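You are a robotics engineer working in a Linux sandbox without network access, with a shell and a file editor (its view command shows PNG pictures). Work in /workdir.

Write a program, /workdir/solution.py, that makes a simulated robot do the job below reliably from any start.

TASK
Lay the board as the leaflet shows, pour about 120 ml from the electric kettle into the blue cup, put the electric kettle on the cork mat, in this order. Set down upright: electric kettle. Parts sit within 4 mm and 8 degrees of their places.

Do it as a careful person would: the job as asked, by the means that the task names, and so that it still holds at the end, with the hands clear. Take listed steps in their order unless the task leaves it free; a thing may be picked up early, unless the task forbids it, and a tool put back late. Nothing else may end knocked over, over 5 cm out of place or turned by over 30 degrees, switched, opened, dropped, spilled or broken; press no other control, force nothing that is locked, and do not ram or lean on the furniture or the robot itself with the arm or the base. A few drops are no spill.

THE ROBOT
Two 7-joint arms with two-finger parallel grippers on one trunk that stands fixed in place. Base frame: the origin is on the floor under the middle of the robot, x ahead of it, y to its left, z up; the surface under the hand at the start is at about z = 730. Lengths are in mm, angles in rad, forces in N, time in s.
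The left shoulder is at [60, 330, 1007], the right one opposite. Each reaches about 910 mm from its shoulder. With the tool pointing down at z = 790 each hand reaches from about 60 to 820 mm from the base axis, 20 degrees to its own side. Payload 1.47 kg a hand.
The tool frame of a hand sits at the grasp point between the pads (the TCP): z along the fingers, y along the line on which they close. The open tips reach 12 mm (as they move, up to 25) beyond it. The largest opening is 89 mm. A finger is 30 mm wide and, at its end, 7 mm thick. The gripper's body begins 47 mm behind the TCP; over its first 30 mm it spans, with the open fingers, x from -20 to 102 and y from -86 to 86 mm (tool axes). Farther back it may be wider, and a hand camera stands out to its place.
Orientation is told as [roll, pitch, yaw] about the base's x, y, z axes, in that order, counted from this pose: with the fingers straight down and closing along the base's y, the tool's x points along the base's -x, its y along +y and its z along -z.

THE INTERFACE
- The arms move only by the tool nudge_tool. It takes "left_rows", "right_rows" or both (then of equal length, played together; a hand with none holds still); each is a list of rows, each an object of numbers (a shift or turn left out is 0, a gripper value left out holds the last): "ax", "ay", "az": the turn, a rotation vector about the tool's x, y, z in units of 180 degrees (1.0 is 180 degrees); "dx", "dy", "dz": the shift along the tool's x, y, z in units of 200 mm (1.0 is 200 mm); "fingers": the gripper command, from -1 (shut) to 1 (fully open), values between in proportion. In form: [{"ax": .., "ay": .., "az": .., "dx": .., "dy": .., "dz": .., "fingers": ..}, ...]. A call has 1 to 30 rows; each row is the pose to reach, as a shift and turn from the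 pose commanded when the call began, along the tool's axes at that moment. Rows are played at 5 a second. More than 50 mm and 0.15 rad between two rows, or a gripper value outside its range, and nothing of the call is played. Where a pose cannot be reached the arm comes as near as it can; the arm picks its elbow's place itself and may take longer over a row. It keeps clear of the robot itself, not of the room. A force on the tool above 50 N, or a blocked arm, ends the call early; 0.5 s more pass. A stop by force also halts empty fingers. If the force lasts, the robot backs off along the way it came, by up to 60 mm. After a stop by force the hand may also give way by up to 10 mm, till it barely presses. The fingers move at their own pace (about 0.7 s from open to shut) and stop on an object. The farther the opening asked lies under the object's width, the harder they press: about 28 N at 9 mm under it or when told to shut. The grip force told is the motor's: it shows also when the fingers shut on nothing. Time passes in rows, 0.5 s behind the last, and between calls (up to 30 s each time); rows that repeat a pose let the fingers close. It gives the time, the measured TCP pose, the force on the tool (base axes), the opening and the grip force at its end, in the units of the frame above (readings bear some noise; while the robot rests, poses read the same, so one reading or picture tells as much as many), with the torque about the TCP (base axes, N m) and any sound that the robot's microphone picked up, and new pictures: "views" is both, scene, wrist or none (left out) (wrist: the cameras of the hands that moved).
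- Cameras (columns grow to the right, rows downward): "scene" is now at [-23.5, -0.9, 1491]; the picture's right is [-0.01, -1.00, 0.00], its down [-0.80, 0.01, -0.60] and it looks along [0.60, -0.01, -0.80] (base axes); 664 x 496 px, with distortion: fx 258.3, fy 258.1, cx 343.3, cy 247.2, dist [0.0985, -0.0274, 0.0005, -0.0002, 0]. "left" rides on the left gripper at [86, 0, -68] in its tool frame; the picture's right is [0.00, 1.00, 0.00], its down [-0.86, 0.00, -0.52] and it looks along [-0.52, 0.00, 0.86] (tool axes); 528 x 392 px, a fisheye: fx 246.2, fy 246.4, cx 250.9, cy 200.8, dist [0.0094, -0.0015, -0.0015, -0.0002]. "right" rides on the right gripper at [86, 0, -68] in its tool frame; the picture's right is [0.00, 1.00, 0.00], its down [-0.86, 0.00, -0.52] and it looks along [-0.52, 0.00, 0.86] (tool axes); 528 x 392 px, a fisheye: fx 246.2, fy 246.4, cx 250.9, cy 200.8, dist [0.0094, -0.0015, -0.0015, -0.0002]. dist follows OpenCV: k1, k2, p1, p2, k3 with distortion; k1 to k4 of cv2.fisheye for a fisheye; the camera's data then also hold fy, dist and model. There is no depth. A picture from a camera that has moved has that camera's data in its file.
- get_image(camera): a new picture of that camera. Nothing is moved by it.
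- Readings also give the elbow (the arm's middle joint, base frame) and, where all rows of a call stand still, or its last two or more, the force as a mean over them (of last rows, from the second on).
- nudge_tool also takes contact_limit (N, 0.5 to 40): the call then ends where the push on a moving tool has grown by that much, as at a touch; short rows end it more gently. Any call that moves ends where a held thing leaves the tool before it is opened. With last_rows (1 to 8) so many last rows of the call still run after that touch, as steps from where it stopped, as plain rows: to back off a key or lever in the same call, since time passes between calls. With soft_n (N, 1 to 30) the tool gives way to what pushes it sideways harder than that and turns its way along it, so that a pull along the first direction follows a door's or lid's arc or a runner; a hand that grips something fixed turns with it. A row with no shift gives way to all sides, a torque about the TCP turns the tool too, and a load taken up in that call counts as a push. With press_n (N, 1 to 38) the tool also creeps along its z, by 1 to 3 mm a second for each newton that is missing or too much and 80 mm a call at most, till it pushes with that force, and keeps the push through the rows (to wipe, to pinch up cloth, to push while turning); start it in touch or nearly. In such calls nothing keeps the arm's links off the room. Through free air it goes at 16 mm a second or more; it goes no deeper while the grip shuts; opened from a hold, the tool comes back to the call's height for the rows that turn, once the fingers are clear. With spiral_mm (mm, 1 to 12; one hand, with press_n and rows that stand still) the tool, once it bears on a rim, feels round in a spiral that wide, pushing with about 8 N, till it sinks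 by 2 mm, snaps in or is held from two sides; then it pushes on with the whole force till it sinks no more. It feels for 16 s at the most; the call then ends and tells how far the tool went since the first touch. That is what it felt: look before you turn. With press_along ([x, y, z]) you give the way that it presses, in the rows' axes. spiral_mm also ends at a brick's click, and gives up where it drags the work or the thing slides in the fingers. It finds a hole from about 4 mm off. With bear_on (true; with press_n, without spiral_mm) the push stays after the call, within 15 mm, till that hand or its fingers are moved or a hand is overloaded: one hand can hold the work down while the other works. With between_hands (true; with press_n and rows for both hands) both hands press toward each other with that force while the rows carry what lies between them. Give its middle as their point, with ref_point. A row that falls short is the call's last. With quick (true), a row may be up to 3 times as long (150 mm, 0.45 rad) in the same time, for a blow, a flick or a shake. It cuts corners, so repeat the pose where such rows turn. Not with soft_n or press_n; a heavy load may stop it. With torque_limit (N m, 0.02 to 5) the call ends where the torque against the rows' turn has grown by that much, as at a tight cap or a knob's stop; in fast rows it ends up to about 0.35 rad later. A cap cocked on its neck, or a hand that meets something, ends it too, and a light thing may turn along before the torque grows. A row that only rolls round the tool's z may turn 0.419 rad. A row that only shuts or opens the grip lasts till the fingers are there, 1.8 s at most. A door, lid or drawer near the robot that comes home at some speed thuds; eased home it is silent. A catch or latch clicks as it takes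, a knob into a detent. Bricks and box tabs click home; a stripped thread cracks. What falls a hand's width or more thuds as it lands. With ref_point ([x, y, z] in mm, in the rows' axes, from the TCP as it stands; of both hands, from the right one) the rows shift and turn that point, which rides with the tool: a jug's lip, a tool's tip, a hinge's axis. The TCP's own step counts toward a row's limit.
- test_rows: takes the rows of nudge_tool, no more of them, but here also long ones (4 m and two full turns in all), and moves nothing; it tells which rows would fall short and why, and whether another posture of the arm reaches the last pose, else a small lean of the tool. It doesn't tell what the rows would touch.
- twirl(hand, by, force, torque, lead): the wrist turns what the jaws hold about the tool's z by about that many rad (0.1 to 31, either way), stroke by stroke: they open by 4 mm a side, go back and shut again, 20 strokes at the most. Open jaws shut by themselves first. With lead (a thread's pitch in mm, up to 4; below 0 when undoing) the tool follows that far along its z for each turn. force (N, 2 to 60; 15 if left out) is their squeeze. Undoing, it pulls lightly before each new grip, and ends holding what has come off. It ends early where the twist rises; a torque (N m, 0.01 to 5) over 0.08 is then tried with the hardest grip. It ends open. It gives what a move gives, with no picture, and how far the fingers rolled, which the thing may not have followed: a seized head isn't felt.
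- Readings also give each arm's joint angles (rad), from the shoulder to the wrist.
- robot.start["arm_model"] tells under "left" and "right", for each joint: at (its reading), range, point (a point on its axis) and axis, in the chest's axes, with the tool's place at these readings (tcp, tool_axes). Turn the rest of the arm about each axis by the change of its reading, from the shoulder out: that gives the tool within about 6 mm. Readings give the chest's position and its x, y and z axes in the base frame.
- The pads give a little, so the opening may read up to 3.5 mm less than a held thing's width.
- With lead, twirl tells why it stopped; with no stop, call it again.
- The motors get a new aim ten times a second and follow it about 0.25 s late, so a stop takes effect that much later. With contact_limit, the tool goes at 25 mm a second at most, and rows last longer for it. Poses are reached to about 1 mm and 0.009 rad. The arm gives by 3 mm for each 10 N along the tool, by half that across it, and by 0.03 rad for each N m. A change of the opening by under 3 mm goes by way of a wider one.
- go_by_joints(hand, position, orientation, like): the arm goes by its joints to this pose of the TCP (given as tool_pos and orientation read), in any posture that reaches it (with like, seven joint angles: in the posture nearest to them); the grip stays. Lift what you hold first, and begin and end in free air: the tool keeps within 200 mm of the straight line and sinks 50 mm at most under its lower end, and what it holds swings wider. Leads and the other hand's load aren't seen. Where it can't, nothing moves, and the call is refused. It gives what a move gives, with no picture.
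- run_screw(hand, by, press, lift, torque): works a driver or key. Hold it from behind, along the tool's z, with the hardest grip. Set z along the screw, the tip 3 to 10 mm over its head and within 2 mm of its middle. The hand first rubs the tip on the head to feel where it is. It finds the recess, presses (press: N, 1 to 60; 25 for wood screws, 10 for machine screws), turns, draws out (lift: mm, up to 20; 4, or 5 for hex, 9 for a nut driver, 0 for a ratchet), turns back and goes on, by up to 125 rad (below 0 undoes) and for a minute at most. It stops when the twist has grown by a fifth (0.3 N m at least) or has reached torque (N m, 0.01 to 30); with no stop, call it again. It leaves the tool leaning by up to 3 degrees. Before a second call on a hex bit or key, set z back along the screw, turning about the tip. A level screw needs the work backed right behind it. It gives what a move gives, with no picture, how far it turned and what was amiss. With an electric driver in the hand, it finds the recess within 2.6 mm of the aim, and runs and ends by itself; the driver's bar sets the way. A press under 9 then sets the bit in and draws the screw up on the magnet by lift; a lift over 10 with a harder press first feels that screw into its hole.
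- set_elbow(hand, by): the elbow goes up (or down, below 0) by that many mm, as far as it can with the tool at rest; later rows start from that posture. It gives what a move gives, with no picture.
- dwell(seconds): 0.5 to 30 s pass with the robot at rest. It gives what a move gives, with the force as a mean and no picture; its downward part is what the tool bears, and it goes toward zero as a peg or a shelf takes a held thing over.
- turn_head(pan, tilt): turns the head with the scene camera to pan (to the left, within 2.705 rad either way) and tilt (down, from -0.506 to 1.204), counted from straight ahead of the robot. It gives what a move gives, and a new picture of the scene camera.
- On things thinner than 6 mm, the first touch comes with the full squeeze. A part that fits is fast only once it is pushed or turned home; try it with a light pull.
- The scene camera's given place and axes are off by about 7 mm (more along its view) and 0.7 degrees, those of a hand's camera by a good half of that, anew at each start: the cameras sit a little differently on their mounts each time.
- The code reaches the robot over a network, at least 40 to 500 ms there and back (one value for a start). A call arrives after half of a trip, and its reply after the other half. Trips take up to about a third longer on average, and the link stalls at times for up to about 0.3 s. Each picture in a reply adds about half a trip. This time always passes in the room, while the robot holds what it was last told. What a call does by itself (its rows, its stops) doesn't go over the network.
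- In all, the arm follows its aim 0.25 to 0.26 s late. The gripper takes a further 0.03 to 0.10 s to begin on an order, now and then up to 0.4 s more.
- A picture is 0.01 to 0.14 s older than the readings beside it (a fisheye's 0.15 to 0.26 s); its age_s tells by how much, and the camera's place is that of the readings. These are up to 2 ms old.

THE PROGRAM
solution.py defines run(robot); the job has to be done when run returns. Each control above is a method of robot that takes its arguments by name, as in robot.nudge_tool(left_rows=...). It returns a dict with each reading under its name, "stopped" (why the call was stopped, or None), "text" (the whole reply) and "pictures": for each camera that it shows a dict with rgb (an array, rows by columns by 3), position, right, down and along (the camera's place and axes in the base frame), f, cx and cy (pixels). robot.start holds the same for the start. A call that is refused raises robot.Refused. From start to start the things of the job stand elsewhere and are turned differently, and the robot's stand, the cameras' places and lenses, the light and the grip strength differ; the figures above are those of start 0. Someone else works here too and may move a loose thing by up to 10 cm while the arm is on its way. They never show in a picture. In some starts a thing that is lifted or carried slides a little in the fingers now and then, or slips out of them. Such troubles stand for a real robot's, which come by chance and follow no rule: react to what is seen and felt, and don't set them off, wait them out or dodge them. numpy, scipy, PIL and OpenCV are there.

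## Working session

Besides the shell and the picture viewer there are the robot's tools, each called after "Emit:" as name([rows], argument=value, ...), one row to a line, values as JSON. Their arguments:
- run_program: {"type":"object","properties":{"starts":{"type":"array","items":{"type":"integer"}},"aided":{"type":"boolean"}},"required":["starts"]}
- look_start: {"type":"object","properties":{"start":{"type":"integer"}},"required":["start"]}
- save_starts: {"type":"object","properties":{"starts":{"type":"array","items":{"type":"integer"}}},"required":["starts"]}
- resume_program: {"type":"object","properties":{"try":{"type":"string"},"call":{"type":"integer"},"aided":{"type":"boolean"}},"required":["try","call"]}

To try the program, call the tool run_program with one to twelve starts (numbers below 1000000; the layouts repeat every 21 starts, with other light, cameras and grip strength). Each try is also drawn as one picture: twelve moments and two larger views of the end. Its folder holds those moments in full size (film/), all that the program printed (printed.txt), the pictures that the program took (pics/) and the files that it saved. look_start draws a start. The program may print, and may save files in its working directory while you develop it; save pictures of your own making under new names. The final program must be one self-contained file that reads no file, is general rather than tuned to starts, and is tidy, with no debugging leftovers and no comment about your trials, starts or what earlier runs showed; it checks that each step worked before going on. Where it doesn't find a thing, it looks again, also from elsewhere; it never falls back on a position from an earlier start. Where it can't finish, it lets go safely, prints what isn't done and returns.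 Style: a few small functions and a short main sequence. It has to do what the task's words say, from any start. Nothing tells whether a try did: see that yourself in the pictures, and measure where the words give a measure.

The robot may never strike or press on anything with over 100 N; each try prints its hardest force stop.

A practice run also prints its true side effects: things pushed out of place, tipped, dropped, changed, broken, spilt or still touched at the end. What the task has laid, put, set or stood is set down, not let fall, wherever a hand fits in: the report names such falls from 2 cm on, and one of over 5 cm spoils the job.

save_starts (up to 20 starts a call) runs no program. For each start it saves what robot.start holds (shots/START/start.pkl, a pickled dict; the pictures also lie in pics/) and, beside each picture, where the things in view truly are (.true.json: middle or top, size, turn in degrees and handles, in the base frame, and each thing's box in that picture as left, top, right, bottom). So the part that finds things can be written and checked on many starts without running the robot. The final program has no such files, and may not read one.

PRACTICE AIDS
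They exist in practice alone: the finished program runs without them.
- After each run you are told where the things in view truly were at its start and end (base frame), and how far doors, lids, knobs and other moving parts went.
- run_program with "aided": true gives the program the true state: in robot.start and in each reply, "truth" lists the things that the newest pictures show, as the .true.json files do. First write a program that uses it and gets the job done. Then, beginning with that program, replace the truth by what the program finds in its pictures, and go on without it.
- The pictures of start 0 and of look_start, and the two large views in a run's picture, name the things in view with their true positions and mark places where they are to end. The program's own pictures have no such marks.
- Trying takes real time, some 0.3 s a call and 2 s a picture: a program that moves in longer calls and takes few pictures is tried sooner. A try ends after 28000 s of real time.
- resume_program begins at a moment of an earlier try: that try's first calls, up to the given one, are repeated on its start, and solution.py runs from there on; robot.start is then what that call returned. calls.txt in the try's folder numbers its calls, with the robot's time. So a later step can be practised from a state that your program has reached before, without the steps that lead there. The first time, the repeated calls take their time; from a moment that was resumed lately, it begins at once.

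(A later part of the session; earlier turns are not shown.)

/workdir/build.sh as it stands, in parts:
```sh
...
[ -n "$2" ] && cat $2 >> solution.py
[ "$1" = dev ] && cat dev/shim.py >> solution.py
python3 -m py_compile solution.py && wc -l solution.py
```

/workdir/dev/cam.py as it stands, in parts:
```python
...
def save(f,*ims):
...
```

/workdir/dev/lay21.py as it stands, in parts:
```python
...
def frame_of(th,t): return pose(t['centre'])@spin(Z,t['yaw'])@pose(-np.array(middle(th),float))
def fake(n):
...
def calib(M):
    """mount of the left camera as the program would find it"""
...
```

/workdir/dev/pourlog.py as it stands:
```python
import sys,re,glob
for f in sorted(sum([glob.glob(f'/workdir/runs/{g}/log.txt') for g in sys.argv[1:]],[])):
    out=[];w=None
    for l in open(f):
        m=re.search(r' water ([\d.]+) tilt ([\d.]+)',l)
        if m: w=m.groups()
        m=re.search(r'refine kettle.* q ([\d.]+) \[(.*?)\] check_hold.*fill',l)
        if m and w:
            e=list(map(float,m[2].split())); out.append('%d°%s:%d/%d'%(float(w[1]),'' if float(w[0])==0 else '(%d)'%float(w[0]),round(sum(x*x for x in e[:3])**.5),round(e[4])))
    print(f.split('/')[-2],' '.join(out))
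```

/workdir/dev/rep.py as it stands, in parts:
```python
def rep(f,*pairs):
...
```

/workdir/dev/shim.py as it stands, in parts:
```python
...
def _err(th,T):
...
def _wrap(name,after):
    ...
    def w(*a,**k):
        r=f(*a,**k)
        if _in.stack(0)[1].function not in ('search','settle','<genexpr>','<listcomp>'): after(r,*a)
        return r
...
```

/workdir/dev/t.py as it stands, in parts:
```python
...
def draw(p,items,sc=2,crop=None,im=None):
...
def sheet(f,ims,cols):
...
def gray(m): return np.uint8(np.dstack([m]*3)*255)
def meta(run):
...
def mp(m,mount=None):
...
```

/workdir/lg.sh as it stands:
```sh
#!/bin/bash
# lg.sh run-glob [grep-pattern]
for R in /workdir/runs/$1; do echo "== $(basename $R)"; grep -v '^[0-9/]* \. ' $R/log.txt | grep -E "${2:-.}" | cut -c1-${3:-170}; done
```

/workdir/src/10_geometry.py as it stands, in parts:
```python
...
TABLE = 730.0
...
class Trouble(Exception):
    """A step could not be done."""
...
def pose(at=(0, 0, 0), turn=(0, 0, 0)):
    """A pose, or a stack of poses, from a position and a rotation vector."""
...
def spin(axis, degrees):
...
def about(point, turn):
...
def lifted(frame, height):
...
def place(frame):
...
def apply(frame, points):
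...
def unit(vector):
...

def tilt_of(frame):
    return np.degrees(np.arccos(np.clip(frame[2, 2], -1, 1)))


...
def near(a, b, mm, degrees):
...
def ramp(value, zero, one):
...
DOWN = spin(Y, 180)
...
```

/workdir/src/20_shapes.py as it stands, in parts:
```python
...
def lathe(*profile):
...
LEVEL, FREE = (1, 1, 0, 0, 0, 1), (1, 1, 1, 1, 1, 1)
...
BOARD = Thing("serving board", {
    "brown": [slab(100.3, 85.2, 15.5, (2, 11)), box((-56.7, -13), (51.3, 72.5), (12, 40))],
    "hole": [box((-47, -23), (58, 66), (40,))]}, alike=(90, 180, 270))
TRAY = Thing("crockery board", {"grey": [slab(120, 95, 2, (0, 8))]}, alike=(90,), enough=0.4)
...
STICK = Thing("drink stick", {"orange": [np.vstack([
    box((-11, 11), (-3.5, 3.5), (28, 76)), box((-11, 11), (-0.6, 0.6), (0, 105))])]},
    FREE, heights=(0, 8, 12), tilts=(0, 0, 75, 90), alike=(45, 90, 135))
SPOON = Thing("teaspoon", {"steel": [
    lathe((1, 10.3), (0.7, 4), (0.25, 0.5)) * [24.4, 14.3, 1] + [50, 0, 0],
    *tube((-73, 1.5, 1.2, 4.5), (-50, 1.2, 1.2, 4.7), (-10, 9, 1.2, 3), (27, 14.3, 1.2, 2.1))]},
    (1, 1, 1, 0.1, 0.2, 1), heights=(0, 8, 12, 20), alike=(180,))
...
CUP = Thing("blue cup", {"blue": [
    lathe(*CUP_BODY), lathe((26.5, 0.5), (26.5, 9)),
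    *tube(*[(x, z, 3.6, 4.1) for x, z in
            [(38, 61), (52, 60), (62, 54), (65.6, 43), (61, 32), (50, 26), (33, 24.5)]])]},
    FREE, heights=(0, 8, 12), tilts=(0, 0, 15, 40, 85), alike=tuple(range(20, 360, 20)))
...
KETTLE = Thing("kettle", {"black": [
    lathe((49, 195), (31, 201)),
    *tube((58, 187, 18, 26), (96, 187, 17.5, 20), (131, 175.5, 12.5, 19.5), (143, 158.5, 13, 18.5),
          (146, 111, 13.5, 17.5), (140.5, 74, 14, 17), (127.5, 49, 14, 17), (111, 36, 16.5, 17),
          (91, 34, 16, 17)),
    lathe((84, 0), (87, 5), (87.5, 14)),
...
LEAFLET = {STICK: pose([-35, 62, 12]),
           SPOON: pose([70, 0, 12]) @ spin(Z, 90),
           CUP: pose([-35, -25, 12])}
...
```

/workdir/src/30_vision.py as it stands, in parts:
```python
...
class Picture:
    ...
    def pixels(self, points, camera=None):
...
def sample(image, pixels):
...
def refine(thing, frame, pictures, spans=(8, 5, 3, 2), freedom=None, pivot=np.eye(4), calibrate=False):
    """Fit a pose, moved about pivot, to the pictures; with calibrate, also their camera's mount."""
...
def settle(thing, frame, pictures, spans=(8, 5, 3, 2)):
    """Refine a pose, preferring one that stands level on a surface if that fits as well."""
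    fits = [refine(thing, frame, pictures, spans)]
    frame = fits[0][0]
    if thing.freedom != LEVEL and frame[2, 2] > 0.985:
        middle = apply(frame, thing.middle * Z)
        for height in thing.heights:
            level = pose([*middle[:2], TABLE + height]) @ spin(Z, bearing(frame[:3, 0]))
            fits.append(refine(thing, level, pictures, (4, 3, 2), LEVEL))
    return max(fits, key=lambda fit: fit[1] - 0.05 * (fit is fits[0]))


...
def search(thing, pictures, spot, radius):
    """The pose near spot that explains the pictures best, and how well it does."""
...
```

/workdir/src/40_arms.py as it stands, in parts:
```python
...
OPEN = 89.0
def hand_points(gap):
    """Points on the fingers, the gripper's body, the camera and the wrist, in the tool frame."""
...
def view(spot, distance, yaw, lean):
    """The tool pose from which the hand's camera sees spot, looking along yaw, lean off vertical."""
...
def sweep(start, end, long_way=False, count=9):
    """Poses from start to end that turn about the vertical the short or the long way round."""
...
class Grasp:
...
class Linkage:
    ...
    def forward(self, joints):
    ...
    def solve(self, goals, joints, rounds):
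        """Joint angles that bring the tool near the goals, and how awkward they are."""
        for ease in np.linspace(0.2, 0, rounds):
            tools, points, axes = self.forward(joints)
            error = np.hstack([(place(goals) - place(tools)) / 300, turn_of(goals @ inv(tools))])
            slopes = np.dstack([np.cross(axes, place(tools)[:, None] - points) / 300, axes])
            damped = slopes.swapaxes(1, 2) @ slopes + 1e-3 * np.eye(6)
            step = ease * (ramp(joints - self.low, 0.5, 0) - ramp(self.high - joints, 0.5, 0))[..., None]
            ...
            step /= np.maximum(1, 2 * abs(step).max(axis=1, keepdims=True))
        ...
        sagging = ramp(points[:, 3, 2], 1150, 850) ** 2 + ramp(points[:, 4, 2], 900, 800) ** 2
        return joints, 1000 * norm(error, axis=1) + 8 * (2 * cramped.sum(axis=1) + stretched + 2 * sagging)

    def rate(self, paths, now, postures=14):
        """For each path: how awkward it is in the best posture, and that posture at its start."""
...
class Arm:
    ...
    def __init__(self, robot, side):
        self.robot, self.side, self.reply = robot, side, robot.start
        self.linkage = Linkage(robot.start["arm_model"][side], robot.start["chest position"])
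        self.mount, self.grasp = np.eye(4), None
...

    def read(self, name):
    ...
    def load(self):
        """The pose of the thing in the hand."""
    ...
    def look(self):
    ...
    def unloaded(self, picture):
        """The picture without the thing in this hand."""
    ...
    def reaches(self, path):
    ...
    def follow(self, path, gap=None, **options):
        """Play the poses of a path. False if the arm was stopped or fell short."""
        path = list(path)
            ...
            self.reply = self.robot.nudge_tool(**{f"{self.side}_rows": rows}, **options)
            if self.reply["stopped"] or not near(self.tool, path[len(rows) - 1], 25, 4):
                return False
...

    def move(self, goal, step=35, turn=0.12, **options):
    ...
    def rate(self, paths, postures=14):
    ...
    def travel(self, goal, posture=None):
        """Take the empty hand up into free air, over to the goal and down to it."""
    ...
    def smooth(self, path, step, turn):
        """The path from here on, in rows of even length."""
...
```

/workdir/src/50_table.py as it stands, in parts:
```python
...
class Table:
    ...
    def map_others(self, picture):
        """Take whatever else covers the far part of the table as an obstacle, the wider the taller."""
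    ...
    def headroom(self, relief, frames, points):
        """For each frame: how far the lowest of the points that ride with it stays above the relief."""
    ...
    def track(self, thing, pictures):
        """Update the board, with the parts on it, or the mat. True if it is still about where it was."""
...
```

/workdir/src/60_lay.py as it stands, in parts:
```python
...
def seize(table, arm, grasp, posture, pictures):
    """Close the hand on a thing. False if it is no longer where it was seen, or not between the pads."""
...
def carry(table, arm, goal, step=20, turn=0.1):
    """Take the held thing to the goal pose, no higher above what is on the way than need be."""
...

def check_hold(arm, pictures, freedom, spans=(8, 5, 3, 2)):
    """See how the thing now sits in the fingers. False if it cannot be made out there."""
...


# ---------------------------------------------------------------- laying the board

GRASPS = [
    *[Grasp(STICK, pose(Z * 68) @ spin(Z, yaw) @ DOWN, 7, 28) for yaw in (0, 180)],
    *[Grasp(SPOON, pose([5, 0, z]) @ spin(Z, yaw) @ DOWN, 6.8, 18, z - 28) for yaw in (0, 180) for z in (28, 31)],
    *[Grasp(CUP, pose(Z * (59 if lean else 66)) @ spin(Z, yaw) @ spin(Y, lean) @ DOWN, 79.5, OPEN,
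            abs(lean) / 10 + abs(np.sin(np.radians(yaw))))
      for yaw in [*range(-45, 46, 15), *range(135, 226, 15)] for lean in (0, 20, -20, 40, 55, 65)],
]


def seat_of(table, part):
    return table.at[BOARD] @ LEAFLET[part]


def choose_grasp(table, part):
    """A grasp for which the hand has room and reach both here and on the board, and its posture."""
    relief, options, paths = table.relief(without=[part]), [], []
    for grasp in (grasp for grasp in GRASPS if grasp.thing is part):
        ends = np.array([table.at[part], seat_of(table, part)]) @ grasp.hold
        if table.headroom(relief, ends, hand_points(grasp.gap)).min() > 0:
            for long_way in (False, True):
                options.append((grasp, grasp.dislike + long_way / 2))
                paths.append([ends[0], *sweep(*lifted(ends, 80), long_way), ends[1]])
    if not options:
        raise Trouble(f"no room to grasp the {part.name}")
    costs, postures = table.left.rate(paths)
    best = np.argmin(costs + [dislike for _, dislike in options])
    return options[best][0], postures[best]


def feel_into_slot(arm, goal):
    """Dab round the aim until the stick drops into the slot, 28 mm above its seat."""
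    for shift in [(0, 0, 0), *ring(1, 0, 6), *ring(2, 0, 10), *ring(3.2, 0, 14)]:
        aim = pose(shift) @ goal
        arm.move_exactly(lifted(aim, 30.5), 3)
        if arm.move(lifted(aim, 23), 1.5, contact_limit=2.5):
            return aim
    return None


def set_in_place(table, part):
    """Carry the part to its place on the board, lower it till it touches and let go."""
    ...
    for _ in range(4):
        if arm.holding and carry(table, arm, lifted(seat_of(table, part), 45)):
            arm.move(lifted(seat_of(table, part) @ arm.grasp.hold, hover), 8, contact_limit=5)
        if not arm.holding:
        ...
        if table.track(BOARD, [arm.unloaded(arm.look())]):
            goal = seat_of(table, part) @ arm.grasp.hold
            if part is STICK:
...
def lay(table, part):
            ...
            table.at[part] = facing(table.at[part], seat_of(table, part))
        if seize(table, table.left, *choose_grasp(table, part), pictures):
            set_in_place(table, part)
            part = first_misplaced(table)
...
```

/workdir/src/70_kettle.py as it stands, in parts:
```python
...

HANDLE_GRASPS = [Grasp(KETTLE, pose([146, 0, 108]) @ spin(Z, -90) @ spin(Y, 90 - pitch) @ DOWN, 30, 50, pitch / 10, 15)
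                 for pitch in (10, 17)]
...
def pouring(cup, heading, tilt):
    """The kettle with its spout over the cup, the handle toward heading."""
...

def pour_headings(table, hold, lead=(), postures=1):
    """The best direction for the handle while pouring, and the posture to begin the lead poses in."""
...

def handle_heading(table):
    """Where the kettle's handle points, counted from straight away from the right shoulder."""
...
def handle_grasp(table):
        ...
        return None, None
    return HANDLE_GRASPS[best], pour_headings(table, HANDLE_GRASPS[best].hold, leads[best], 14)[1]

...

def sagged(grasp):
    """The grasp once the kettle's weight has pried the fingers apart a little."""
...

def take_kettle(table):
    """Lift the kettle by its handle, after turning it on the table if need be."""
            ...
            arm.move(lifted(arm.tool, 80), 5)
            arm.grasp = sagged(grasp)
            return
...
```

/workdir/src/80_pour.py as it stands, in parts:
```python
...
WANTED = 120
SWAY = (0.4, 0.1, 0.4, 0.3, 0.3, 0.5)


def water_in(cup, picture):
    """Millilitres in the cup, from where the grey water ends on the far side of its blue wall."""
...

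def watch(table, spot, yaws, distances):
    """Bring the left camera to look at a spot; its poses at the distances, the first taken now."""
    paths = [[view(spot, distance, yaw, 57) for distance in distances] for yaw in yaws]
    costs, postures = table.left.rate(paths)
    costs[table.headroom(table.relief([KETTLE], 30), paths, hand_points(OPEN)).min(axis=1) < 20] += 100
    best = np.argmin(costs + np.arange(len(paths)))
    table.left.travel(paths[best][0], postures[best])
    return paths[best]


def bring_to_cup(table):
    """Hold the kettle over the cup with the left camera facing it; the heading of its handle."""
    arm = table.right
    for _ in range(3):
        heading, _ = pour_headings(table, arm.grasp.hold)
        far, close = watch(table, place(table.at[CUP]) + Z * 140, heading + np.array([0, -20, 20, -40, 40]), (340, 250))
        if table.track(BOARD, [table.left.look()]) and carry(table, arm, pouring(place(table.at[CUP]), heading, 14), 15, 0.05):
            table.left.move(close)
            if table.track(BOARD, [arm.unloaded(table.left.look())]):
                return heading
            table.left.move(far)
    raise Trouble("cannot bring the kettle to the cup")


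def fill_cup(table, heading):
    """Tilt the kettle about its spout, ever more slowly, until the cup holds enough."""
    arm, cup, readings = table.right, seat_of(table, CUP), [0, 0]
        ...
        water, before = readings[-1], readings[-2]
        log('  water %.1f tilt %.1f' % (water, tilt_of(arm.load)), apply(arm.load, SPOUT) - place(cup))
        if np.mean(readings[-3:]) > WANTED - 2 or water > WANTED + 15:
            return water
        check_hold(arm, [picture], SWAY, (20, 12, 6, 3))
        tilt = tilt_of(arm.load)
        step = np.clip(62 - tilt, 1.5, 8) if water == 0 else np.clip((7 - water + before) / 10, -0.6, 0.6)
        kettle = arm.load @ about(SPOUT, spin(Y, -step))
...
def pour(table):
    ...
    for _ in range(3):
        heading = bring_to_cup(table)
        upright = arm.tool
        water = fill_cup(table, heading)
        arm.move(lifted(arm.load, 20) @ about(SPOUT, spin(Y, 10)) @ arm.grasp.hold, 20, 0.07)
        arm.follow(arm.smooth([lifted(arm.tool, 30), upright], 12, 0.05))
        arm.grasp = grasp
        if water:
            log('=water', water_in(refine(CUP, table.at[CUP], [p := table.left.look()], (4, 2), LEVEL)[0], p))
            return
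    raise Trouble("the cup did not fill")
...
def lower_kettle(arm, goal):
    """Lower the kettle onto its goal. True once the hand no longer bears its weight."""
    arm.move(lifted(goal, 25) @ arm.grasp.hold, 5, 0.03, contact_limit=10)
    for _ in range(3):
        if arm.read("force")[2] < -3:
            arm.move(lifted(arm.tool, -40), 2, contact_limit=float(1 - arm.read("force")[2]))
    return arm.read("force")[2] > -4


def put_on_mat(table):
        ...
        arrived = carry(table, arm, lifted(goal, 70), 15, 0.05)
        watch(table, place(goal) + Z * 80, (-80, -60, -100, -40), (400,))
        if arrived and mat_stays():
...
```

View /tmp/a.png

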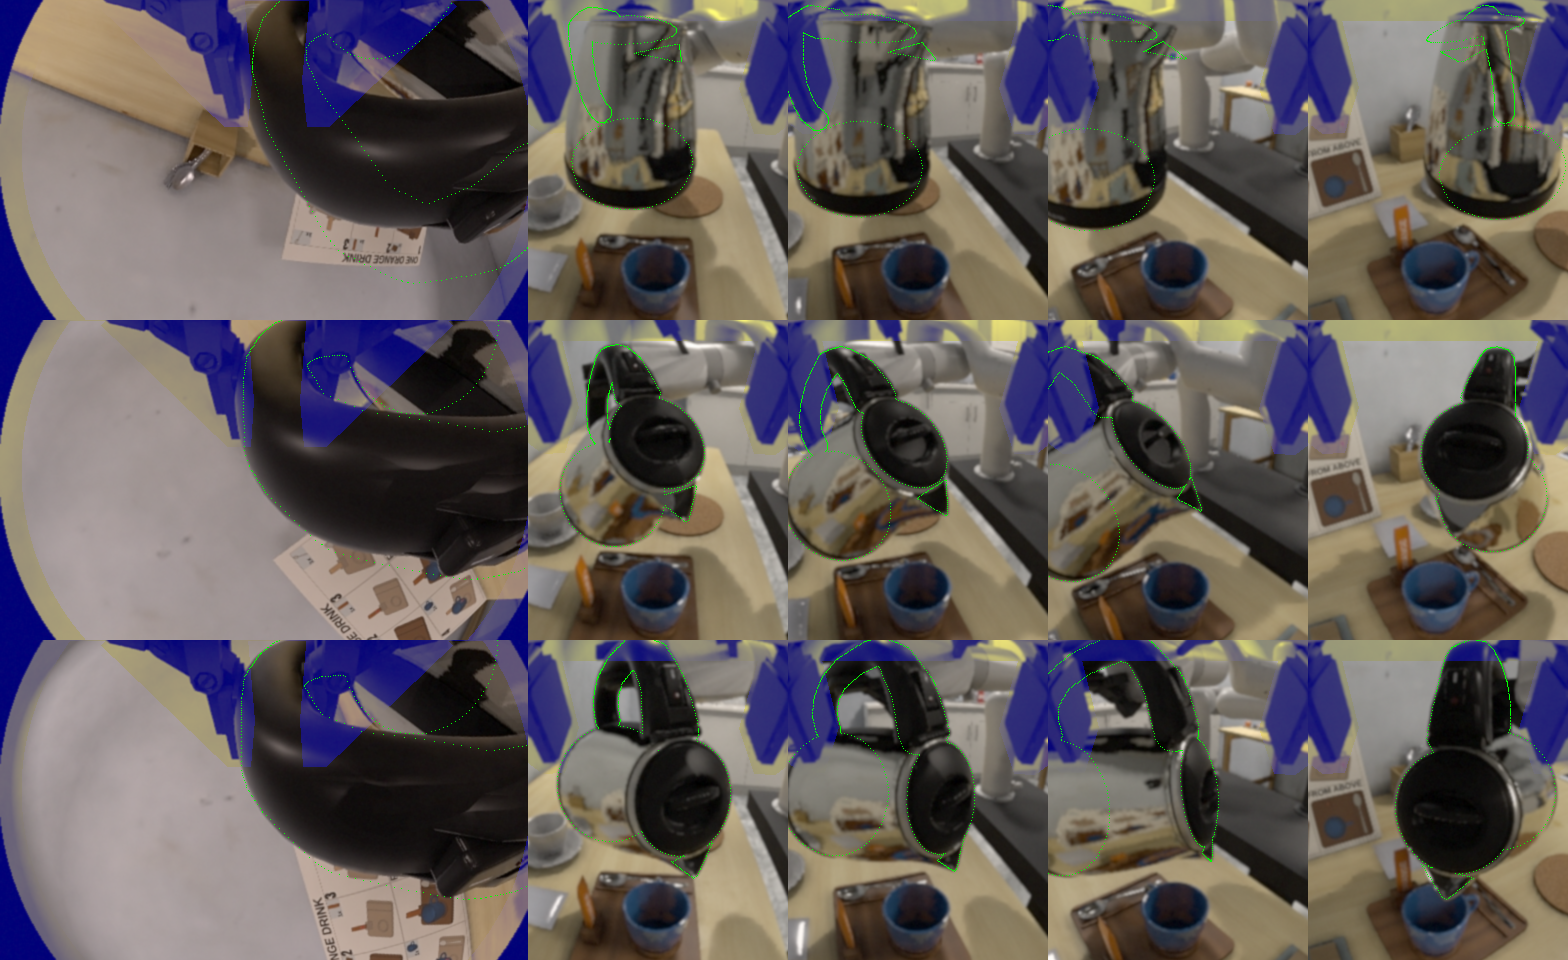

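```bash
cd /workdir; ls runs/016_start1/film; python3 - <<'E'
exec(open('/workdir/dev/lay21.py').read())
tb,T=fake(1); L=tb.right.linkage; print(L.low,L.high)
for r,I in (('016_start1',(45,52,57,60,70,96)),('016_start15',(60,80)),('014_start7',(78,)),('014_start2',(97,)),('014_start10',(84,))):
  M=meta(r)
  for i in I:
    l=M[i]['last']; j=np.array(l['right_joint angles']); P=L.forward(j[None])[1][0]
    print(r,i,M[i]['where'][:22],j,np.int32(l['right_elbow']),np.int32(P[4]),np.int32(P[5]),np.int32(P[6]),np.int32(l['right_tool_pos']))
E
```

```text
00_0s.png
01_28s.png
02_53s.png
03_77s.png
04_105s.png
05_135s.png
06_185s.png
07_244s.png
08_308s.png
09_381s.png
10_472s.png
11_569s.png
[-3.05 -2.02 -3.05 -0.05 -3.05 -1.66 -3.05] [3.05 2.06 3.05 3.16 3.05 3.11 3.05]
016_start1 45 look<_look2<fill_cup<p [ 1.7   1.35 -1.83  2.73 -0.61 -1.38  1.53] [  71  -41 1086] [ 308 -303 1074] [ 308 -303 1074] [ 371 -200 1049] [ 506 -151 1006]
016_start1 52 look<_look2<fill_cup<p [ 1.9   2.05 -2.05  2.68 -0.82 -1.11  1.42] [ 14 -57 896] [ 265 -176 1110] [ 265 -176 1110] [ 345 -115 1039] [ 492  -99 1016]
016_start1 57 look<_look2<fill_cup<p [ 1.92  2.05 -2.05  2.67 -0.82 -1.1   1.43] [  9 -59 893] [ 263 -172 1109] [ 263 -172 1109] [ 344 -112 1038] [ 492  -96 1015]
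016_start1 60 look<_look2<fill_cup<p [ 1.49  1.12 -1.66  2.54 -0.61 -1.46  1.29] [ 133  -72 1137] [ 372 -317 1056] [ 372 -317 1056] [ 420 -204 1049] [ 544 -132 1005]
016_start1 70 look<_look2<fill_cup<p [ 1.95  1.7  -1.85  2.67 -0.5  -1.04  0.82] [  0 -42 984] [ 295 -199 1079] [ 295 -199 1079] [ 366 -107 1039] [ 509  -69 1019]
016_start1 96 look<_look2<fill_cup<p [ 2.19  1.58 -1.85  2.63 -0.51 -0.73  0.5 ] [ -70  -60 1018] [ 265 -143 1085] [ 265 -143 1085] [ 341  -50 1056] [ 487  -16 1047]
016_start15 60 look<_look2<fill_cup<p [ 2.02 -1.16 -1.62  2.6  -0.72 -0.24 -1.74] [ 222 -550 1123] [ 345 -240 1009] [ 345 -240 1009] [ 418 -150 1051] [ 460   -9 1024]
016_start15 80 look<_look2<fill_cup<p [ 2.   -0.99 -1.61  2.69 -0.78 -0.47 -1.84] [ 211 -532 1163] [ 315 -235 1008] [ 315 -235 1008] [ 381 -147 1064] [ 431   -7 1047]
014_start7 78 look<_look2<fill_cup<p [ 0.18  0.1   0.83  2.68  1.06 -1.31 -1.8 ] [ 118 -279 1295] [ 206  -95 1008] [ 206  -95 1008] [ 312 -122 1066] [ 460 -121 1048]
014_start2 97 look<_look2<fill_cup<p [ 1.07 -1.12 -0.78  2.97 -2.43  0.71  0.48] [ -26 -564 1169] [ 216 -317 1112] [ 216 -317 1112] [ 290 -225 1074] [ 434 -192 1050]
014_start10 84 look<_look2<fill_cup<p [ 1.07  0.15 -0.52  2.75  0.13 -1.26 -1.3 ] [ 122 -262 1291] [ 277 -196  980] [ 277 -196  980] [ 366 -152 1052] [ 502  -90 1046]
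```

View /workdir/runs/016_start1/film.png

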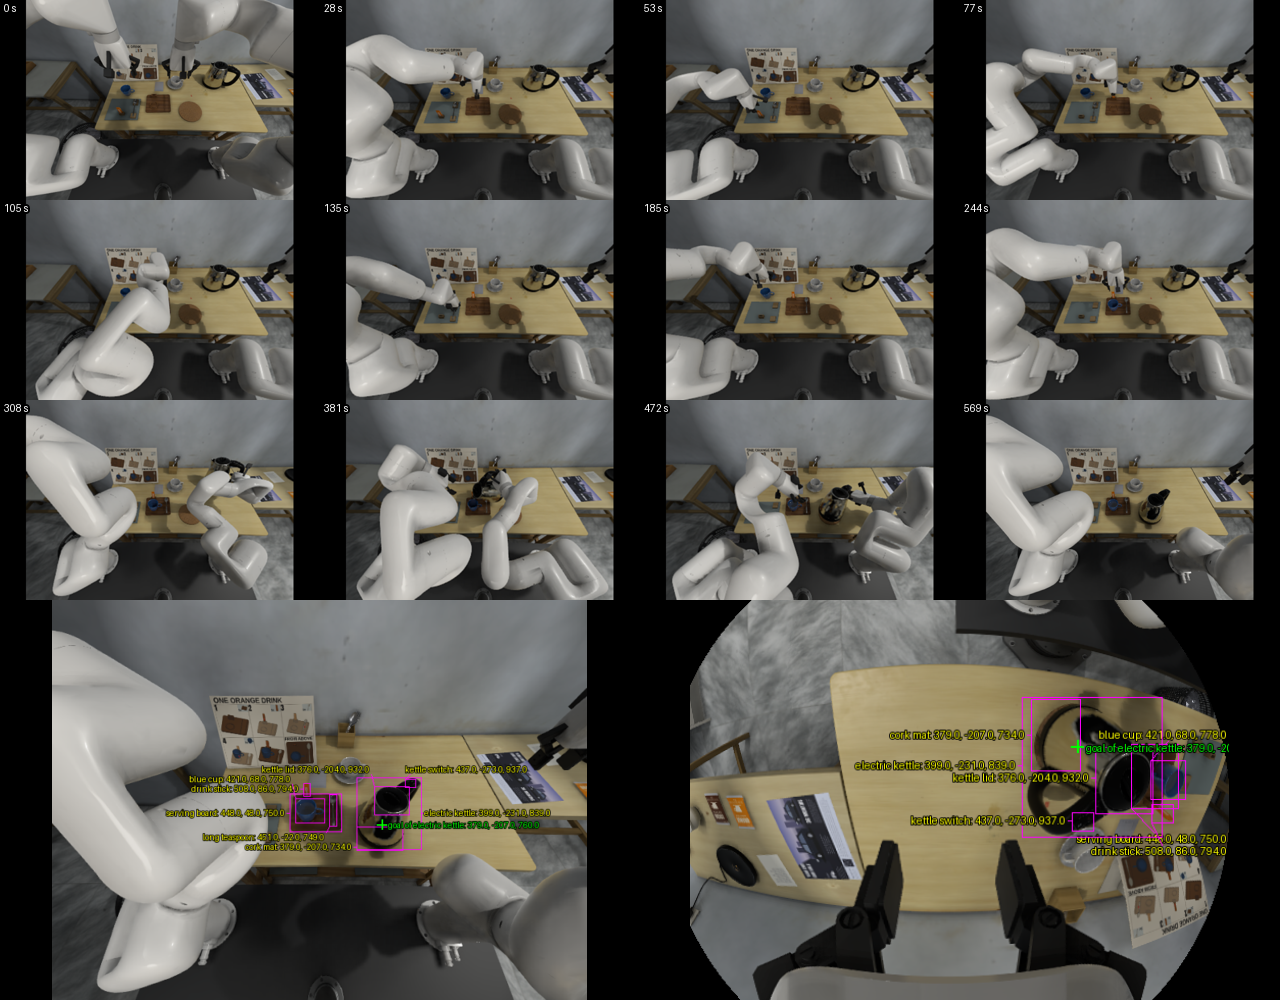

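```bash
cd /workdir && awk '/^def run\(robot\)/{n++} n==2' runs/015_start0/solution.py | sed '/dev shim/,$d'; ./lg.sh '015*' '=' 200 | head -5
```

```text
def run(robot):
    table = Table(robot); a=table.right; table.left.travel(table.left.aside)
    for n,l in enumerate(_L):
        for t,v in zip((KETTLE,BOARD,MAT),l): table.at[t]=pose([*v[:2],730])@spin(Z,v[2])
        for p,s in LEAFLET.items(): table.at[p]=table.at[BOARD]@s
        g,q=handle_grasp(table)
        if g is None: log('R',n,'none'); continue
        G=table.at[KETTLE]@g.hold; lead=[G@pose(-Z*100),G,lifted(G,120)]
        h=pour_headings(table,g.hold,lead,14)[0]
        a.travel(lifted(lead[0],220),q); s=sagged(g).hold; cup=place(table.at[CUP]); U=lifted(pouring(cup,h,14),70)@s
        base=[*lead,*sweep(lead[-1],U,count=3)[1:],pouring(cup,h,50)@g.hold,pouring(cup,h,86)@g.hold,pouring(cup,h,50)@g.hold,U]
        out=[];P=[]
        for mh in (-75,-60,-45,-30,-15,0,15):
            T=pose(place(table.at[MAT])+Z*8)@spin(Z,mh)@s
            path=np.array([*base,*sweep(U,lifted(T,150),count=4)[1:],T,T@pose(-Z*75)]); P.append(path)
            t=robot.r.test_rows(right_rows=a.rows(path))['text']; out.append('ok' if 'every row is' in t else t)
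        log('R',n,h,np.array(a.read('joint angles')),a.rate(P,1)[0].round(),[o if o=='ok' else o[:1] for o in out]); log('W',n,[o[:160] for o in out[2:5] if o!='ok'][:1])


== 015_start0
22/83 =FINAL [  23.6 -355.6    4.5   37.     0. ] [   1.3 -141.1   -7.7 -143.     0. ] [ -62.8 -369.     4.    68.     0. ] kettle [ 226.7 -204.2   -0.5] 0
22/83 =real time 95 cpu 13
```

```bash
cd /workdir && cat > /tmp/a.py <<'E'
exec(open('/workdir/dev/lay21.py').read())
M=meta('016_start19'); mount=calib(M); ps=[mp(m,mount) for m in M[-3:]]
tb,T=fake(19); tb.map_others(mp(M[0]))
C,q=search(CUP,ps,np.array([508,331,760]),100); print(C,q); tb.at[CUP]=C; np.save('/tmp/cup19.npy',C)
for p in (STICK,SPOON): tb.at[p]=seat_of(tb,p)
relief=tb.relief(without=[CUP])
for g in GRASPS:
    if g.thing is CUP:
        ends=np.array([C,seat_of(tb,CUP)])@g.hold; h=tb.headroom(relief,ends,hand_points(g.gap))
        if h[0]>-10: print(g.hold[:3,2],g.hold[:3,1],h,ends[0][:3,2],ends[1][:3,2])
sheet('/tmp/a.png',[draw(p,[(CUP,C)],1)[::-1,::-1] for p in ps]+[np.ascontiguousarray(gray(ramp(relief,730,900))[::-1,::-1])],4)
E
python3 /tmp/a.py
```

```text
[[  0.23   0.04   0.97 470.11]
 [  0.83   0.52  -0.22 326.29]
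 [ -0.51   0.85   0.09 762.36]
 [  0.     0.     0.     1.  ]] 0.7845907913524125
```

View /tmp/a.png

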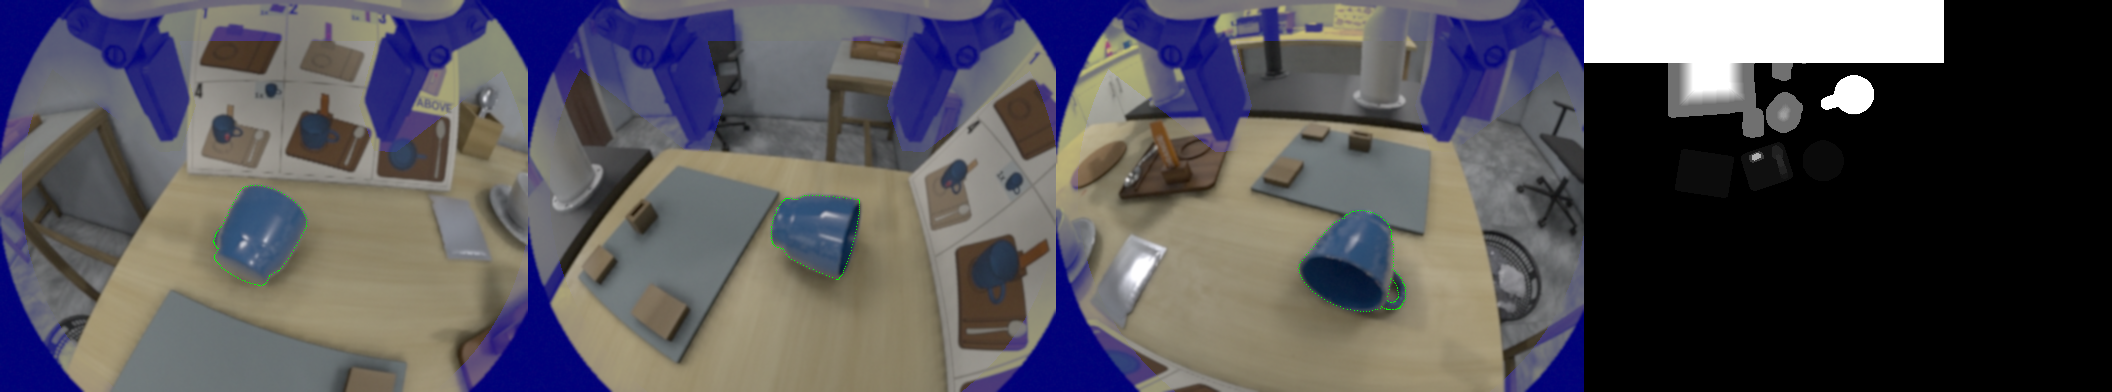

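```bash
cd /workdir && python3 - <<'E'
exec(open('dev/rep.py').read())
rep('src/20_shapes.py','lathe((26.5, 0.5), (26.5, 9))','lathe((26.5, 0), (26.5, 9))')
s=open('src/30_vision.py').read()
a=s.index('    if thing.freedom != LEVEL and frame[2, 2] > 0.985'); b=s.index('    return max(fits, key=lambda fit: fit[1] - 0.05')
s=s[:a]+'''    up = max([*frame[:3, :3].T, *-frame[:3, :3].T], key=lambda axis: axis[2])
    if thing.freedom != LEVEL and up[2] > 0.94:
        level = about(apply(frame, thing.middle * Z), spin(unit(np.cross(up, Z)), tilt_of(up))) @ frame
        for height in thing.heights:
            start = lifted(level, TABLE + height - apply(level, thing.points)[:, 2].min())
            fits.append(refine(thing, start, pictures, (4, 3, 2), LEVEL, inv(start) @ pose(place(start))))
'''+s[b:]
open('src/30_vision.py','w').write(s)
rep('src/10_geometry.py','''def tilt_of(frame):
    return np.degrees(np.arccos(np.clip(frame[2, 2], -1, 1)))''','''def tilt_of(axis):
    return np.degrees(np.arccos(np.clip(axis[2], -1, 1)))''')
rep('src/40_arms.py','''        return joints, 1000 * norm(error, axis=1) + 8 * (2 * cramped.sum(axis=1) + stretched + 2 * sagging)''',
'''        tucked_in = ramp(points[:, 3, 1] * np.sign(self.points[0, 1]), 220, 80) ** 2
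        return joints, 1000 * norm(error, axis=1) + 8 * (2 * cramped.sum(axis=1) + stretched + 2 * sagging + tucked_in)''',
'''            if self.reply["stopped"] or not near(self.tool, path[len(rows) - 1], 25, 4):''','''            short = "out of reach" in self.reply["text"] and not near(self.tool, path[len(rows) - 1], 5, 1.5)
            if self.reply["stopped"] or short:''')
s=open('src/60_lay.py').read()
a=s.index('def check_hold'); b=s.index('def feel_into_slot')
s=s[:a]+'''# ---------------------------------------------------------------- laying the board

def hold_at(point, yaw, lean=0, back=0):
    """The tool aimed at a point of a thing from the side yaw, lean off the thing's axis."""
    return pose(point) @ spin(Z, yaw) @ spin(Y, lean) @ DOWN @ pose(-Z * back)


GRASPS = [
    *[Grasp(STICK, hold_at(Z * 68, yaw), 7, 28) for yaw in (0, 180)],
    *[Grasp(STICK, hold_at(Z * 66, yaw, 78, 20), 7, 28, 5) for yaw in (0, 180)],
    *[Grasp(STICK, hold_at(Z * 62, yaw, 78, back), 22, 38, back - 20)
      for yaw in (90, 270) for back in (24.5, 25.5, 27)],
    *[Grasp(SPOON, hold_at(X * 5, yaw, 0, back), 6.8, 18, back - 28) for yaw in (0, 180) for back in (28, 31)],
    *[Grasp(CUP, hold_at(Z * height, yaw, lean, 6), 79, OPEN, abs(lean) / 10 + abs(np.sin(np.radians(yaw))))
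      for yaw in [*range(-45, 46, 15), *range(135, 226, 15)]
      for lean, height in [(0, 60), (20, 56), (-20, 56), (40, 56), (55, 54), (67, 52), (77, 50)]],
]


def seat_of(table, part):
    return table.at[BOARD] @ LEAFLET[part]


def choose_grasp(table, part):
    """A grasp with room and reach both here and on the board, its posture, and where it takes the part.

    A cup that lies on its side may first have to stand in its ring with the handle another way.
    """
    relief, options, paths = table.relief(without=[part]), [], []
    for turn, grasp in product(range(0, 360 if part is CUP else 1, 30), GRASPS):
        if grasp.thing is part and (turn == 0 or tilt_of(table.at[part][:3, 2]) > 30):
            seat = LEAFLET[part] @ spin(Z, turn)
            ends = np.array([table.at[part], table.at[BOARD] @ seat]) @ grasp.hold
            if table.headroom(relief, ends, hand_points(grasp.gap)).min() > 0:
                for long_way in (False, True):
                    options.append((grasp, seat, grasp.dislike + long_way / 2 + 6 * (turn > 0)))
                    paths.append([ends[0], *sweep(*lifted(ends, 80), long_way), ends[1]])
    if not options:
        raise Trouble(f"there is no room to grasp the {part.name}")
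    costs, postures = table.left.rate(paths)
    best = np.argmin(costs + [dislike for *_, dislike in options])
    log('  grasp', part.name, len(options), costs[best], options[best][2], options[best][0].hold[:3, 2])
    return options[best][0], postures[best], options[best][1]


'''+s[b:]
open('src/60_lay.py','w').write(s)
rep('src/60_lay.py','def set_in_place(table, part):','def set_in_place(table, part, seat):','lifted(seat_of(table, part), 45)','lifted(table.at[BOARD] @ seat, 45)',
'lifted(seat_of(table, part) @ arm.grasp.hold, hover)','lifted(table.at[BOARD] @ seat @ arm.grasp.hold, hover)','goal = seat_of(table, part) @ arm.grasp.hold','goal = table.at[BOARD] @ seat @ arm.grasp.hold',
'''        if seize(table, table.left, *choose_grasp(table, part), pictures):
            set_in_place(table, part)''','''        grasp, posture, seat = choose_grasp(table, part)
        if seize(table, table.left, grasp, posture, pictures):
            set_in_place(table, part, seat)''')
s=open('src/70_kettle.py').read()
a=s.index('def pour_headings'); b=s.index('def handle_heading')
s=s[:a]+'''def pour_plans(table, hold, lead=(), postures=1):
    """Ways to pour, the best first: the handle's heading, the tool's path and the posture at its start."""
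    cup, relief = place(table.at[CUP]), table.relief(without=[KETTLE, CUP], margin=15)
    points = np.vstack([KETTLE.points, apply(hold, hand_points(30))])
    headings, paths, crowding = np.arange(-130, -19, 10), [], []
    for heading in headings:
        kettles = np.array([pouring(cup, heading, tilt) for tilt in (0, 45, 57, 68, 90)])
        crowding.append(30 * ramp(table.headroom(relief, kettles, points).min(), 12, -40) ** 0.5)
        paths.append([*lead, *sweep([table.right.tool, *lead][-1], kettles[0] @ hold, count=5), *kettles[1:] @ hold])
    costs, starts = table.right.rate(paths, postures)
    log('  headings', costs, np.array(crowding))
    return [(headings[i], paths[i], starts[i]) for i in np.argsort(costs + crowding + abs(headings + 80) / 30)]


'''+s[b:]
s=s.replace('pour_headings(table, HANDLE_GRASPS[best].hold, leads[best], 14)[1]','pour_plans(table, HANDLE_GRASPS[best].hold, leads[best], 14)[0][2]')
a=s.index('def sagged'); b=s.index('def take_kettle')
s=s[:a]+'''def sagged(hold, degrees=SAG):
    """The hold once the kettle's weight has pried the fingers apart a little."""
    return about(place(hold), spin(Y, degrees)) @ hold


def check_hold(arm, picture):
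    """See how the kettle now hangs in the fingers. False if it cannot be made out there."""
    fits = []
    for slide, sag in product((0, 35), (0, 8, -8, 20, 35)):
        hold = lifted(sagged(arm.grasp.hold, sag), slide)
        frame, quality = refine(KETTLE, arm.tool @ inv(hold), [picture], (16, 10, 6, 3), SWAY, hold)
        fits.append((frame, quality - 0.08 * bool(fits)))
        if quality > 0.62:
            break
    frame, quality = max(fits, key=lambda fit: fit[1])
    log('  hold kettle q %.2f' % quality, _err(KETTLE, frame), len(fits))
    if quality > 0.4:
        arm.grasp = replace(arm.grasp, hold=inv(frame) @ arm.tool)
    return quality > 0.4


'''+s[b:]
s=s.replace('arm.grasp = sagged(grasp)','arm.grasp = replace(grasp, hold=sagged(grasp.hold))').replace('HANDLE_GRASPS = [','SAG, SWAY = 11, (0.4, 0.1, 0.4, 0.3, 0.3, 0.5)\nHANDLE_GRASPS = [',1)
open('src/70_kettle.py','w').write(s)
s=open('src/80_pour.py').read()
a=s.index('def watch'); b=s.index('def fill_cup')
s=s[:a]+'''def watch(table, spot, yaws, distances):
    """Bring the left camera to look at a spot; its poses at the distances, the first taken now."""
    paths = [[view(spot, distance, yaw, 52) for distance in distances] for yaw in yaws]
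    costs, postures = table.left.rate(paths)
    costs[table.headroom(table.relief([KETTLE], 30), paths, hand_points(OPEN)).min(axis=1) < 20] += 100
    best = np.argmin(costs + 2 * np.arange(len(paths)))
    log('  watch', costs, best)
    table.left.travel(paths[best][0], postures[best])
    return paths[best]


def bring_to_cup(table):
    """Hold the kettle over the cup; the heading of its handle and the left hand's pose for a close view."""
    arm = table.right
    for _ in range(3):
        cup, plans = place(table.at[CUP]), pour_plans(table, sagged(arm.grasp.hold, -SAG))
        heading = next((heading for heading, path, _ in plans[:5] if arm.reaches(path)), plans[0][0])
        spot = cup + apply(spin(Z, heading), [25, 0, 135])
        _, close = watch(table, spot, heading + np.array([-50, -65, -35, 45, 30]), (380, 250))
        if table.track(BOARD, [table.left.look()]) and carry(table, arm, pouring(cup, heading, SAG), 15, 0.05):
            if table.track(BOARD, [arm.unloaded(table.left.look())]):
                return heading, close
    raise Trouble("the kettle cannot be brought to the cup")


'''+s[b:]
open('src/80_pour.py','w').write(s)
rep('src/80_pour.py','SWAY = (0.4, 0.1, 0.4, 0.3, 0.3, 0.5)\n','','def fill_cup(table, heading):','def fill_cup(table, heading, close):',
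'''        check_hold(arm, [picture], SWAY, (20, 12, 6, 3))
        tilt = tilt_of(arm.load)
''','''        seen, tilt = check_hold(arm, picture), tilt_of(arm.load[:3, 2])
        if tilt > 45 and not near(table.left.tool, close, 20, 5):
            table.left.move(close)
''','(water, tilt_of(arm.load))','(water, tilt_of(arm.load[:3, 2]))','''        heading = bring_to_cup(table)
        upright = arm.tool
        water = fill_cup(table, heading)
''','''        heading, close = bring_to_cup(table)
        upright, far = arm.tool, table.left.tool
        water = fill_cup(table, heading, close)
''','''        arm.follow(arm.smooth([lifted(arm.tool, 30), upright], 12, 0.05))
''','''        log('=water', [round(water_in(refine(CUP, table.at[CUP], [p := table.left.look()], (4, 2), LEVEL)[0], p)) for _ in range(3)])
        table.left.move(far)
        arm.follow(arm.smooth([lifted(arm.tool, 40), upright], 12, 0.05))
''','''            log('=water', water_in(refine(CUP, table.at[CUP], [p := table.left.look()], (4, 2), LEVEL)[0], p))
            return''','            return','        check_hold(arm, [picture], SWAY, (20, 12, 6, 3))\n','        check_hold(arm, picture)\n',
'''    arm.move(lifted(goal, 25) @ arm.grasp.hold, 5, 0.03, contact_limit=10)
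    for _ in range(3):
        if arm.read("force")[2] < -3:
            arm.move(lifted(arm.tool, -40), 2, contact_limit=float(1 - arm.read("force")[2]))
    return arm.read("force")[2] > -4
''','''    if arm.move(lifted(goal, 30) @ arm.grasp.hold, 5, 0.03, contact_limit=6):
        arm.move(lifted(arm.tool, -70), 2, contact_limit=6)
    for _ in range(12):
        if arm.read("force")[2] > -2:
            return True
        arm.move(lifted(arm.tool, -1.5))
    return False
''','(-80, -60, -100, -40), (400,)','(-110, -95, -125, -80), (380,)')
rep('dev/shim.py',"('search','settle','<genexpr>'","('search','settle','check_hold','fill_cup','<genexpr>'")
rep('dev/pourlog.py',r"refine kettle.* q ([\d.]+) \[(.*?)\] check_hold.*fill",r"hold kettle q ([\d.]+) \[(.*?)\]")
E
./build.sh dev; cat > /tmp/a.py <<'E'
exec(open('/workdir/dev/lay21.py').read())
log=print
M=meta('016_start19')
tb,T=fake(19); tb.map_others(mp(M[0])); tb.at[CUP]=np.load('/tmp/cup19.npy')
for p in (STICK,SPOON): tb.at[p]=seat_of(tb,p)
t=time.time(); g,q,s=choose_grasp(tb,CUP); print(q,(tb.at[BOARD]@s@g.hold),time.time()-t)
for n in range(0,21,2):
    tb,T=fake(n); tb.at[STICK]=pose(place(tb.at[BOARD])+[0,150,3.5])@spin(Z,n*50)@spin(X,90)@pose(-Z*52)
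    tb.at.pop(TRAY,0)
    try: choose_grasp(tb,STICK)
    except Trouble as e: print(n,e)
E
python3 /tmp/a.py
```

```text
1312 solution.py
  grasp blue cup 16 4.275974530705618 14.2 [ 0.84 -0.49 -0.22]
[ 2.61 -0.61 -2.3   2.08 -1.05  1.17  0.82] [[  0.21   0.31   0.93 324.85]
 [  0.07  -0.95   0.3    6.75]
 [  0.97   0.    -0.22 793.35]
 [  0.     0.     0.     1.  ]] 0.6733558177947998
0 there is no room to grasp the drink stick
2 there is no room to grasp the drink stick
4 there is no room to grasp the drink stick
  grasp drink stick 6 177.61562236351244 5.0 [-0.   -0.98 -0.21]
8 there is no room to grasp the drink stick
10 there is no room to grasp the drink stick
12 there is no room to grasp the drink stick
14 there is no room to grasp the drink stick
16 there is no room to grasp the drink stick
18 there is no room to grasp the drink stick
20 there is no room to grasp the drink stick
```

```bash
cd /workdir && cat > /tmp/a.py <<'E'
exec(open('/workdir/dev/lay21.py').read())
log=print
for n in range(0,21):
    tb,T=fake(n); tb.at[STICK]=pose(place(tb.at[BOARD])+[0,190,3.5])@spin(Z,n*50)@spin(X,90)@pose(-Z*52)
    tb.at.pop(TRAY,0); tb.at.pop(SPOON,0)
    try: choose_grasp(tb,STICK)
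    except Trouble as e:
        print(n,e)
        relief=tb.relief(without=[STICK])
        print([tb.headroom(relief,np.array([tb.at[STICK],seat_of(tb,STICK)])@g.hold,hand_points(g.gap)).round(1) for g in GRASPS if g.thing is STICK])
E
python3 /tmp/a.py
```

```text
  grasp drink stick 6 6.702708181392342 4.5 [-0.   -0.98 -0.21]
  grasp drink stick 6 296.3997127891661 4.5 [-0.   -0.98 -0.21]
  grasp drink stick 6 74.24548120167528 4.5 [-0.   -0.98 -0.21]
3 there is no room to grasp the drink stick
[array([-115.8,   16.1]), array([-115.8,   16.1]), array([-56.5,  22.5]), array([-83.8,  22.5]), array([-19.1,  19.7]), array([-18.1,  19.9]), array([-16.6,  20.2]), array([-370.4,   19.7]), array([-371.4,   19.9]), array([-372.9,   20.2])]
  grasp drink stick 6 445.3744200070955 5.5 [-0.   -0.98 -0.21]
  grasp drink stick 6 416.6060947747626 5.0 [-0.   -0.98 -0.21]
  grasp drink stick 6 174.98771361774578 5.0 [-0.   -0.98 -0.21]
  grasp drink stick 6 8.155328269993348 4.5 [-0.   -0.98 -0.21]
  grasp drink stick 6 153.27277020336805 4.5 [-0.   -0.98 -0.21]
9 there is no room to grasp the drink stick
[array([-56.5,  16.1]), array([-56.5,  16.1]), array([-123.8,   22.5]), array([-84.5,  22.5]), array([  1.9, -95.1]), array([  2.9, -94.9]), array([  4.4, -94.5]), array([-314.1,   19.7]), array([-315.1,   19.9]), array([-316.6,   20.2])]
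10 there is no room to grasp the drink stick
[array([-122.8,   16.1]), array([-122.8,   16.1]), array([-90.8,  22.5]), array([-56.5,   4.8]), array([-26.1,  19.7]), array([-25.1,  19.9]), array([-23.6,  20.2]), array([-373.8,   19.7]), array([-374.8,   19.9]), array([-376.2,   20.2])]
  grasp drink stick 6 386.3640137507659 4.5 [-0.   -0.98 -0.21]
  grasp drink stick 6 269.94151363670215 5.0 [-0.   -0.98 -0.21]
  grasp drink stick 6 12.31187995037972 5.0 [-0.   -0.98 -0.21]
  grasp drink stick 6 27.326796371815476 4.5 [-0.   -0.98 -0.21]
  grasp drink stick 6 6.524395643424754 4.5 [-0.   -0.98 -0.21]
  grasp drink stick 6 7.007779297761274 4.5 [-0.   -0.98 -0.21]
  grasp drink stick 6 38.89643394078474 4.5 [-0.   -0.98 -0.21]
  grasp drink stick 6 209.1086513940823 4.5 [-0.   -0.98 -0.21]
  grasp drink stick 6 11.5235284979606 4.5 [-0.   -0.98 -0.21]
  grasp drink stick 6 5.440409324912745 4.5 [-0.   -0.98 -0.21]
```

```bash
cd /workdir && cat > /tmp/a.py <<'E'
exec(open('/workdir/dev/lay21.py').read())
ims=[]
def face(p,S,side):
    u,v=np.meshgrid(np.arange(-20,20,.25)*-side,np.arange(112,20,-.25)); pts=np.dstack([u,0*u+3.5*side,v])
    return np.uint8(255*(sample(p.rgb,p.pixels(apply(S,pts.reshape(-1,3))).reshape(*u.shape,2))/255)**.6)
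for r in ('016_start1','016_start15','016_start19'):
    M=meta(r); mount=calib(M)
    for side in (1,-1):
        best=[]
        for m in M:
            if m['cam']!='left' or 'drink stick' not in m['truth']: continue
            S=frame_of(STICK,m['truth']['drink stick']); e=apply(inv(S),m['pic']['position'])-Z*70
            if unit(apply(S,Z*70)-m['pic']['position'])@m['pic']['along']>.85: best.append((side*e[1]/norm(e)**2,len(best),m,S))
        _,_,m,S=max(best); im=face(mp(m,mount),S,side); cv2.putText(im,'%+dy'%side,(0,20),0,.7,(255,255,255),2); ims.append(im)
M=meta('016_start19'); im=cv2.imdecode(M[-3]['pic']['rgb'],1)[::-1,::-1][0:184,180:470]
cv2.imwrite('/tmp/a.png',np.hstack(ims+[cv2.resize(im,None,fx=2,fy=2,interpolation=cv2.INTER_CUBIC)])[...,::-1])
E
python3 /tmp/a.py; ls pics | head -20; ls runs/003_start0/pics | head -40 | tr '\n' ' '
```

```text
a.png
all.png
b.png
000_left.json 000_left.png 000_right.json 000_right.png 000_scene.json 000_scene.png 003_scene.json 003_scene.png 005_left.json 005_left.png 007_left.json 007_left.png 010_left.json 010_left.png 012_left.json 012_left.png 016_left.json 016_left.png 018_left.json 018_left.png 020_left.json 020_left.png 024_left.json 024_left.png 028_left.json 028_left.png 030_left.json 030_left.png 034_right.json 034_right.png 038_right.json 038_right.png 041_right.json 041_right.png 043_right.json 043_right.png 
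```

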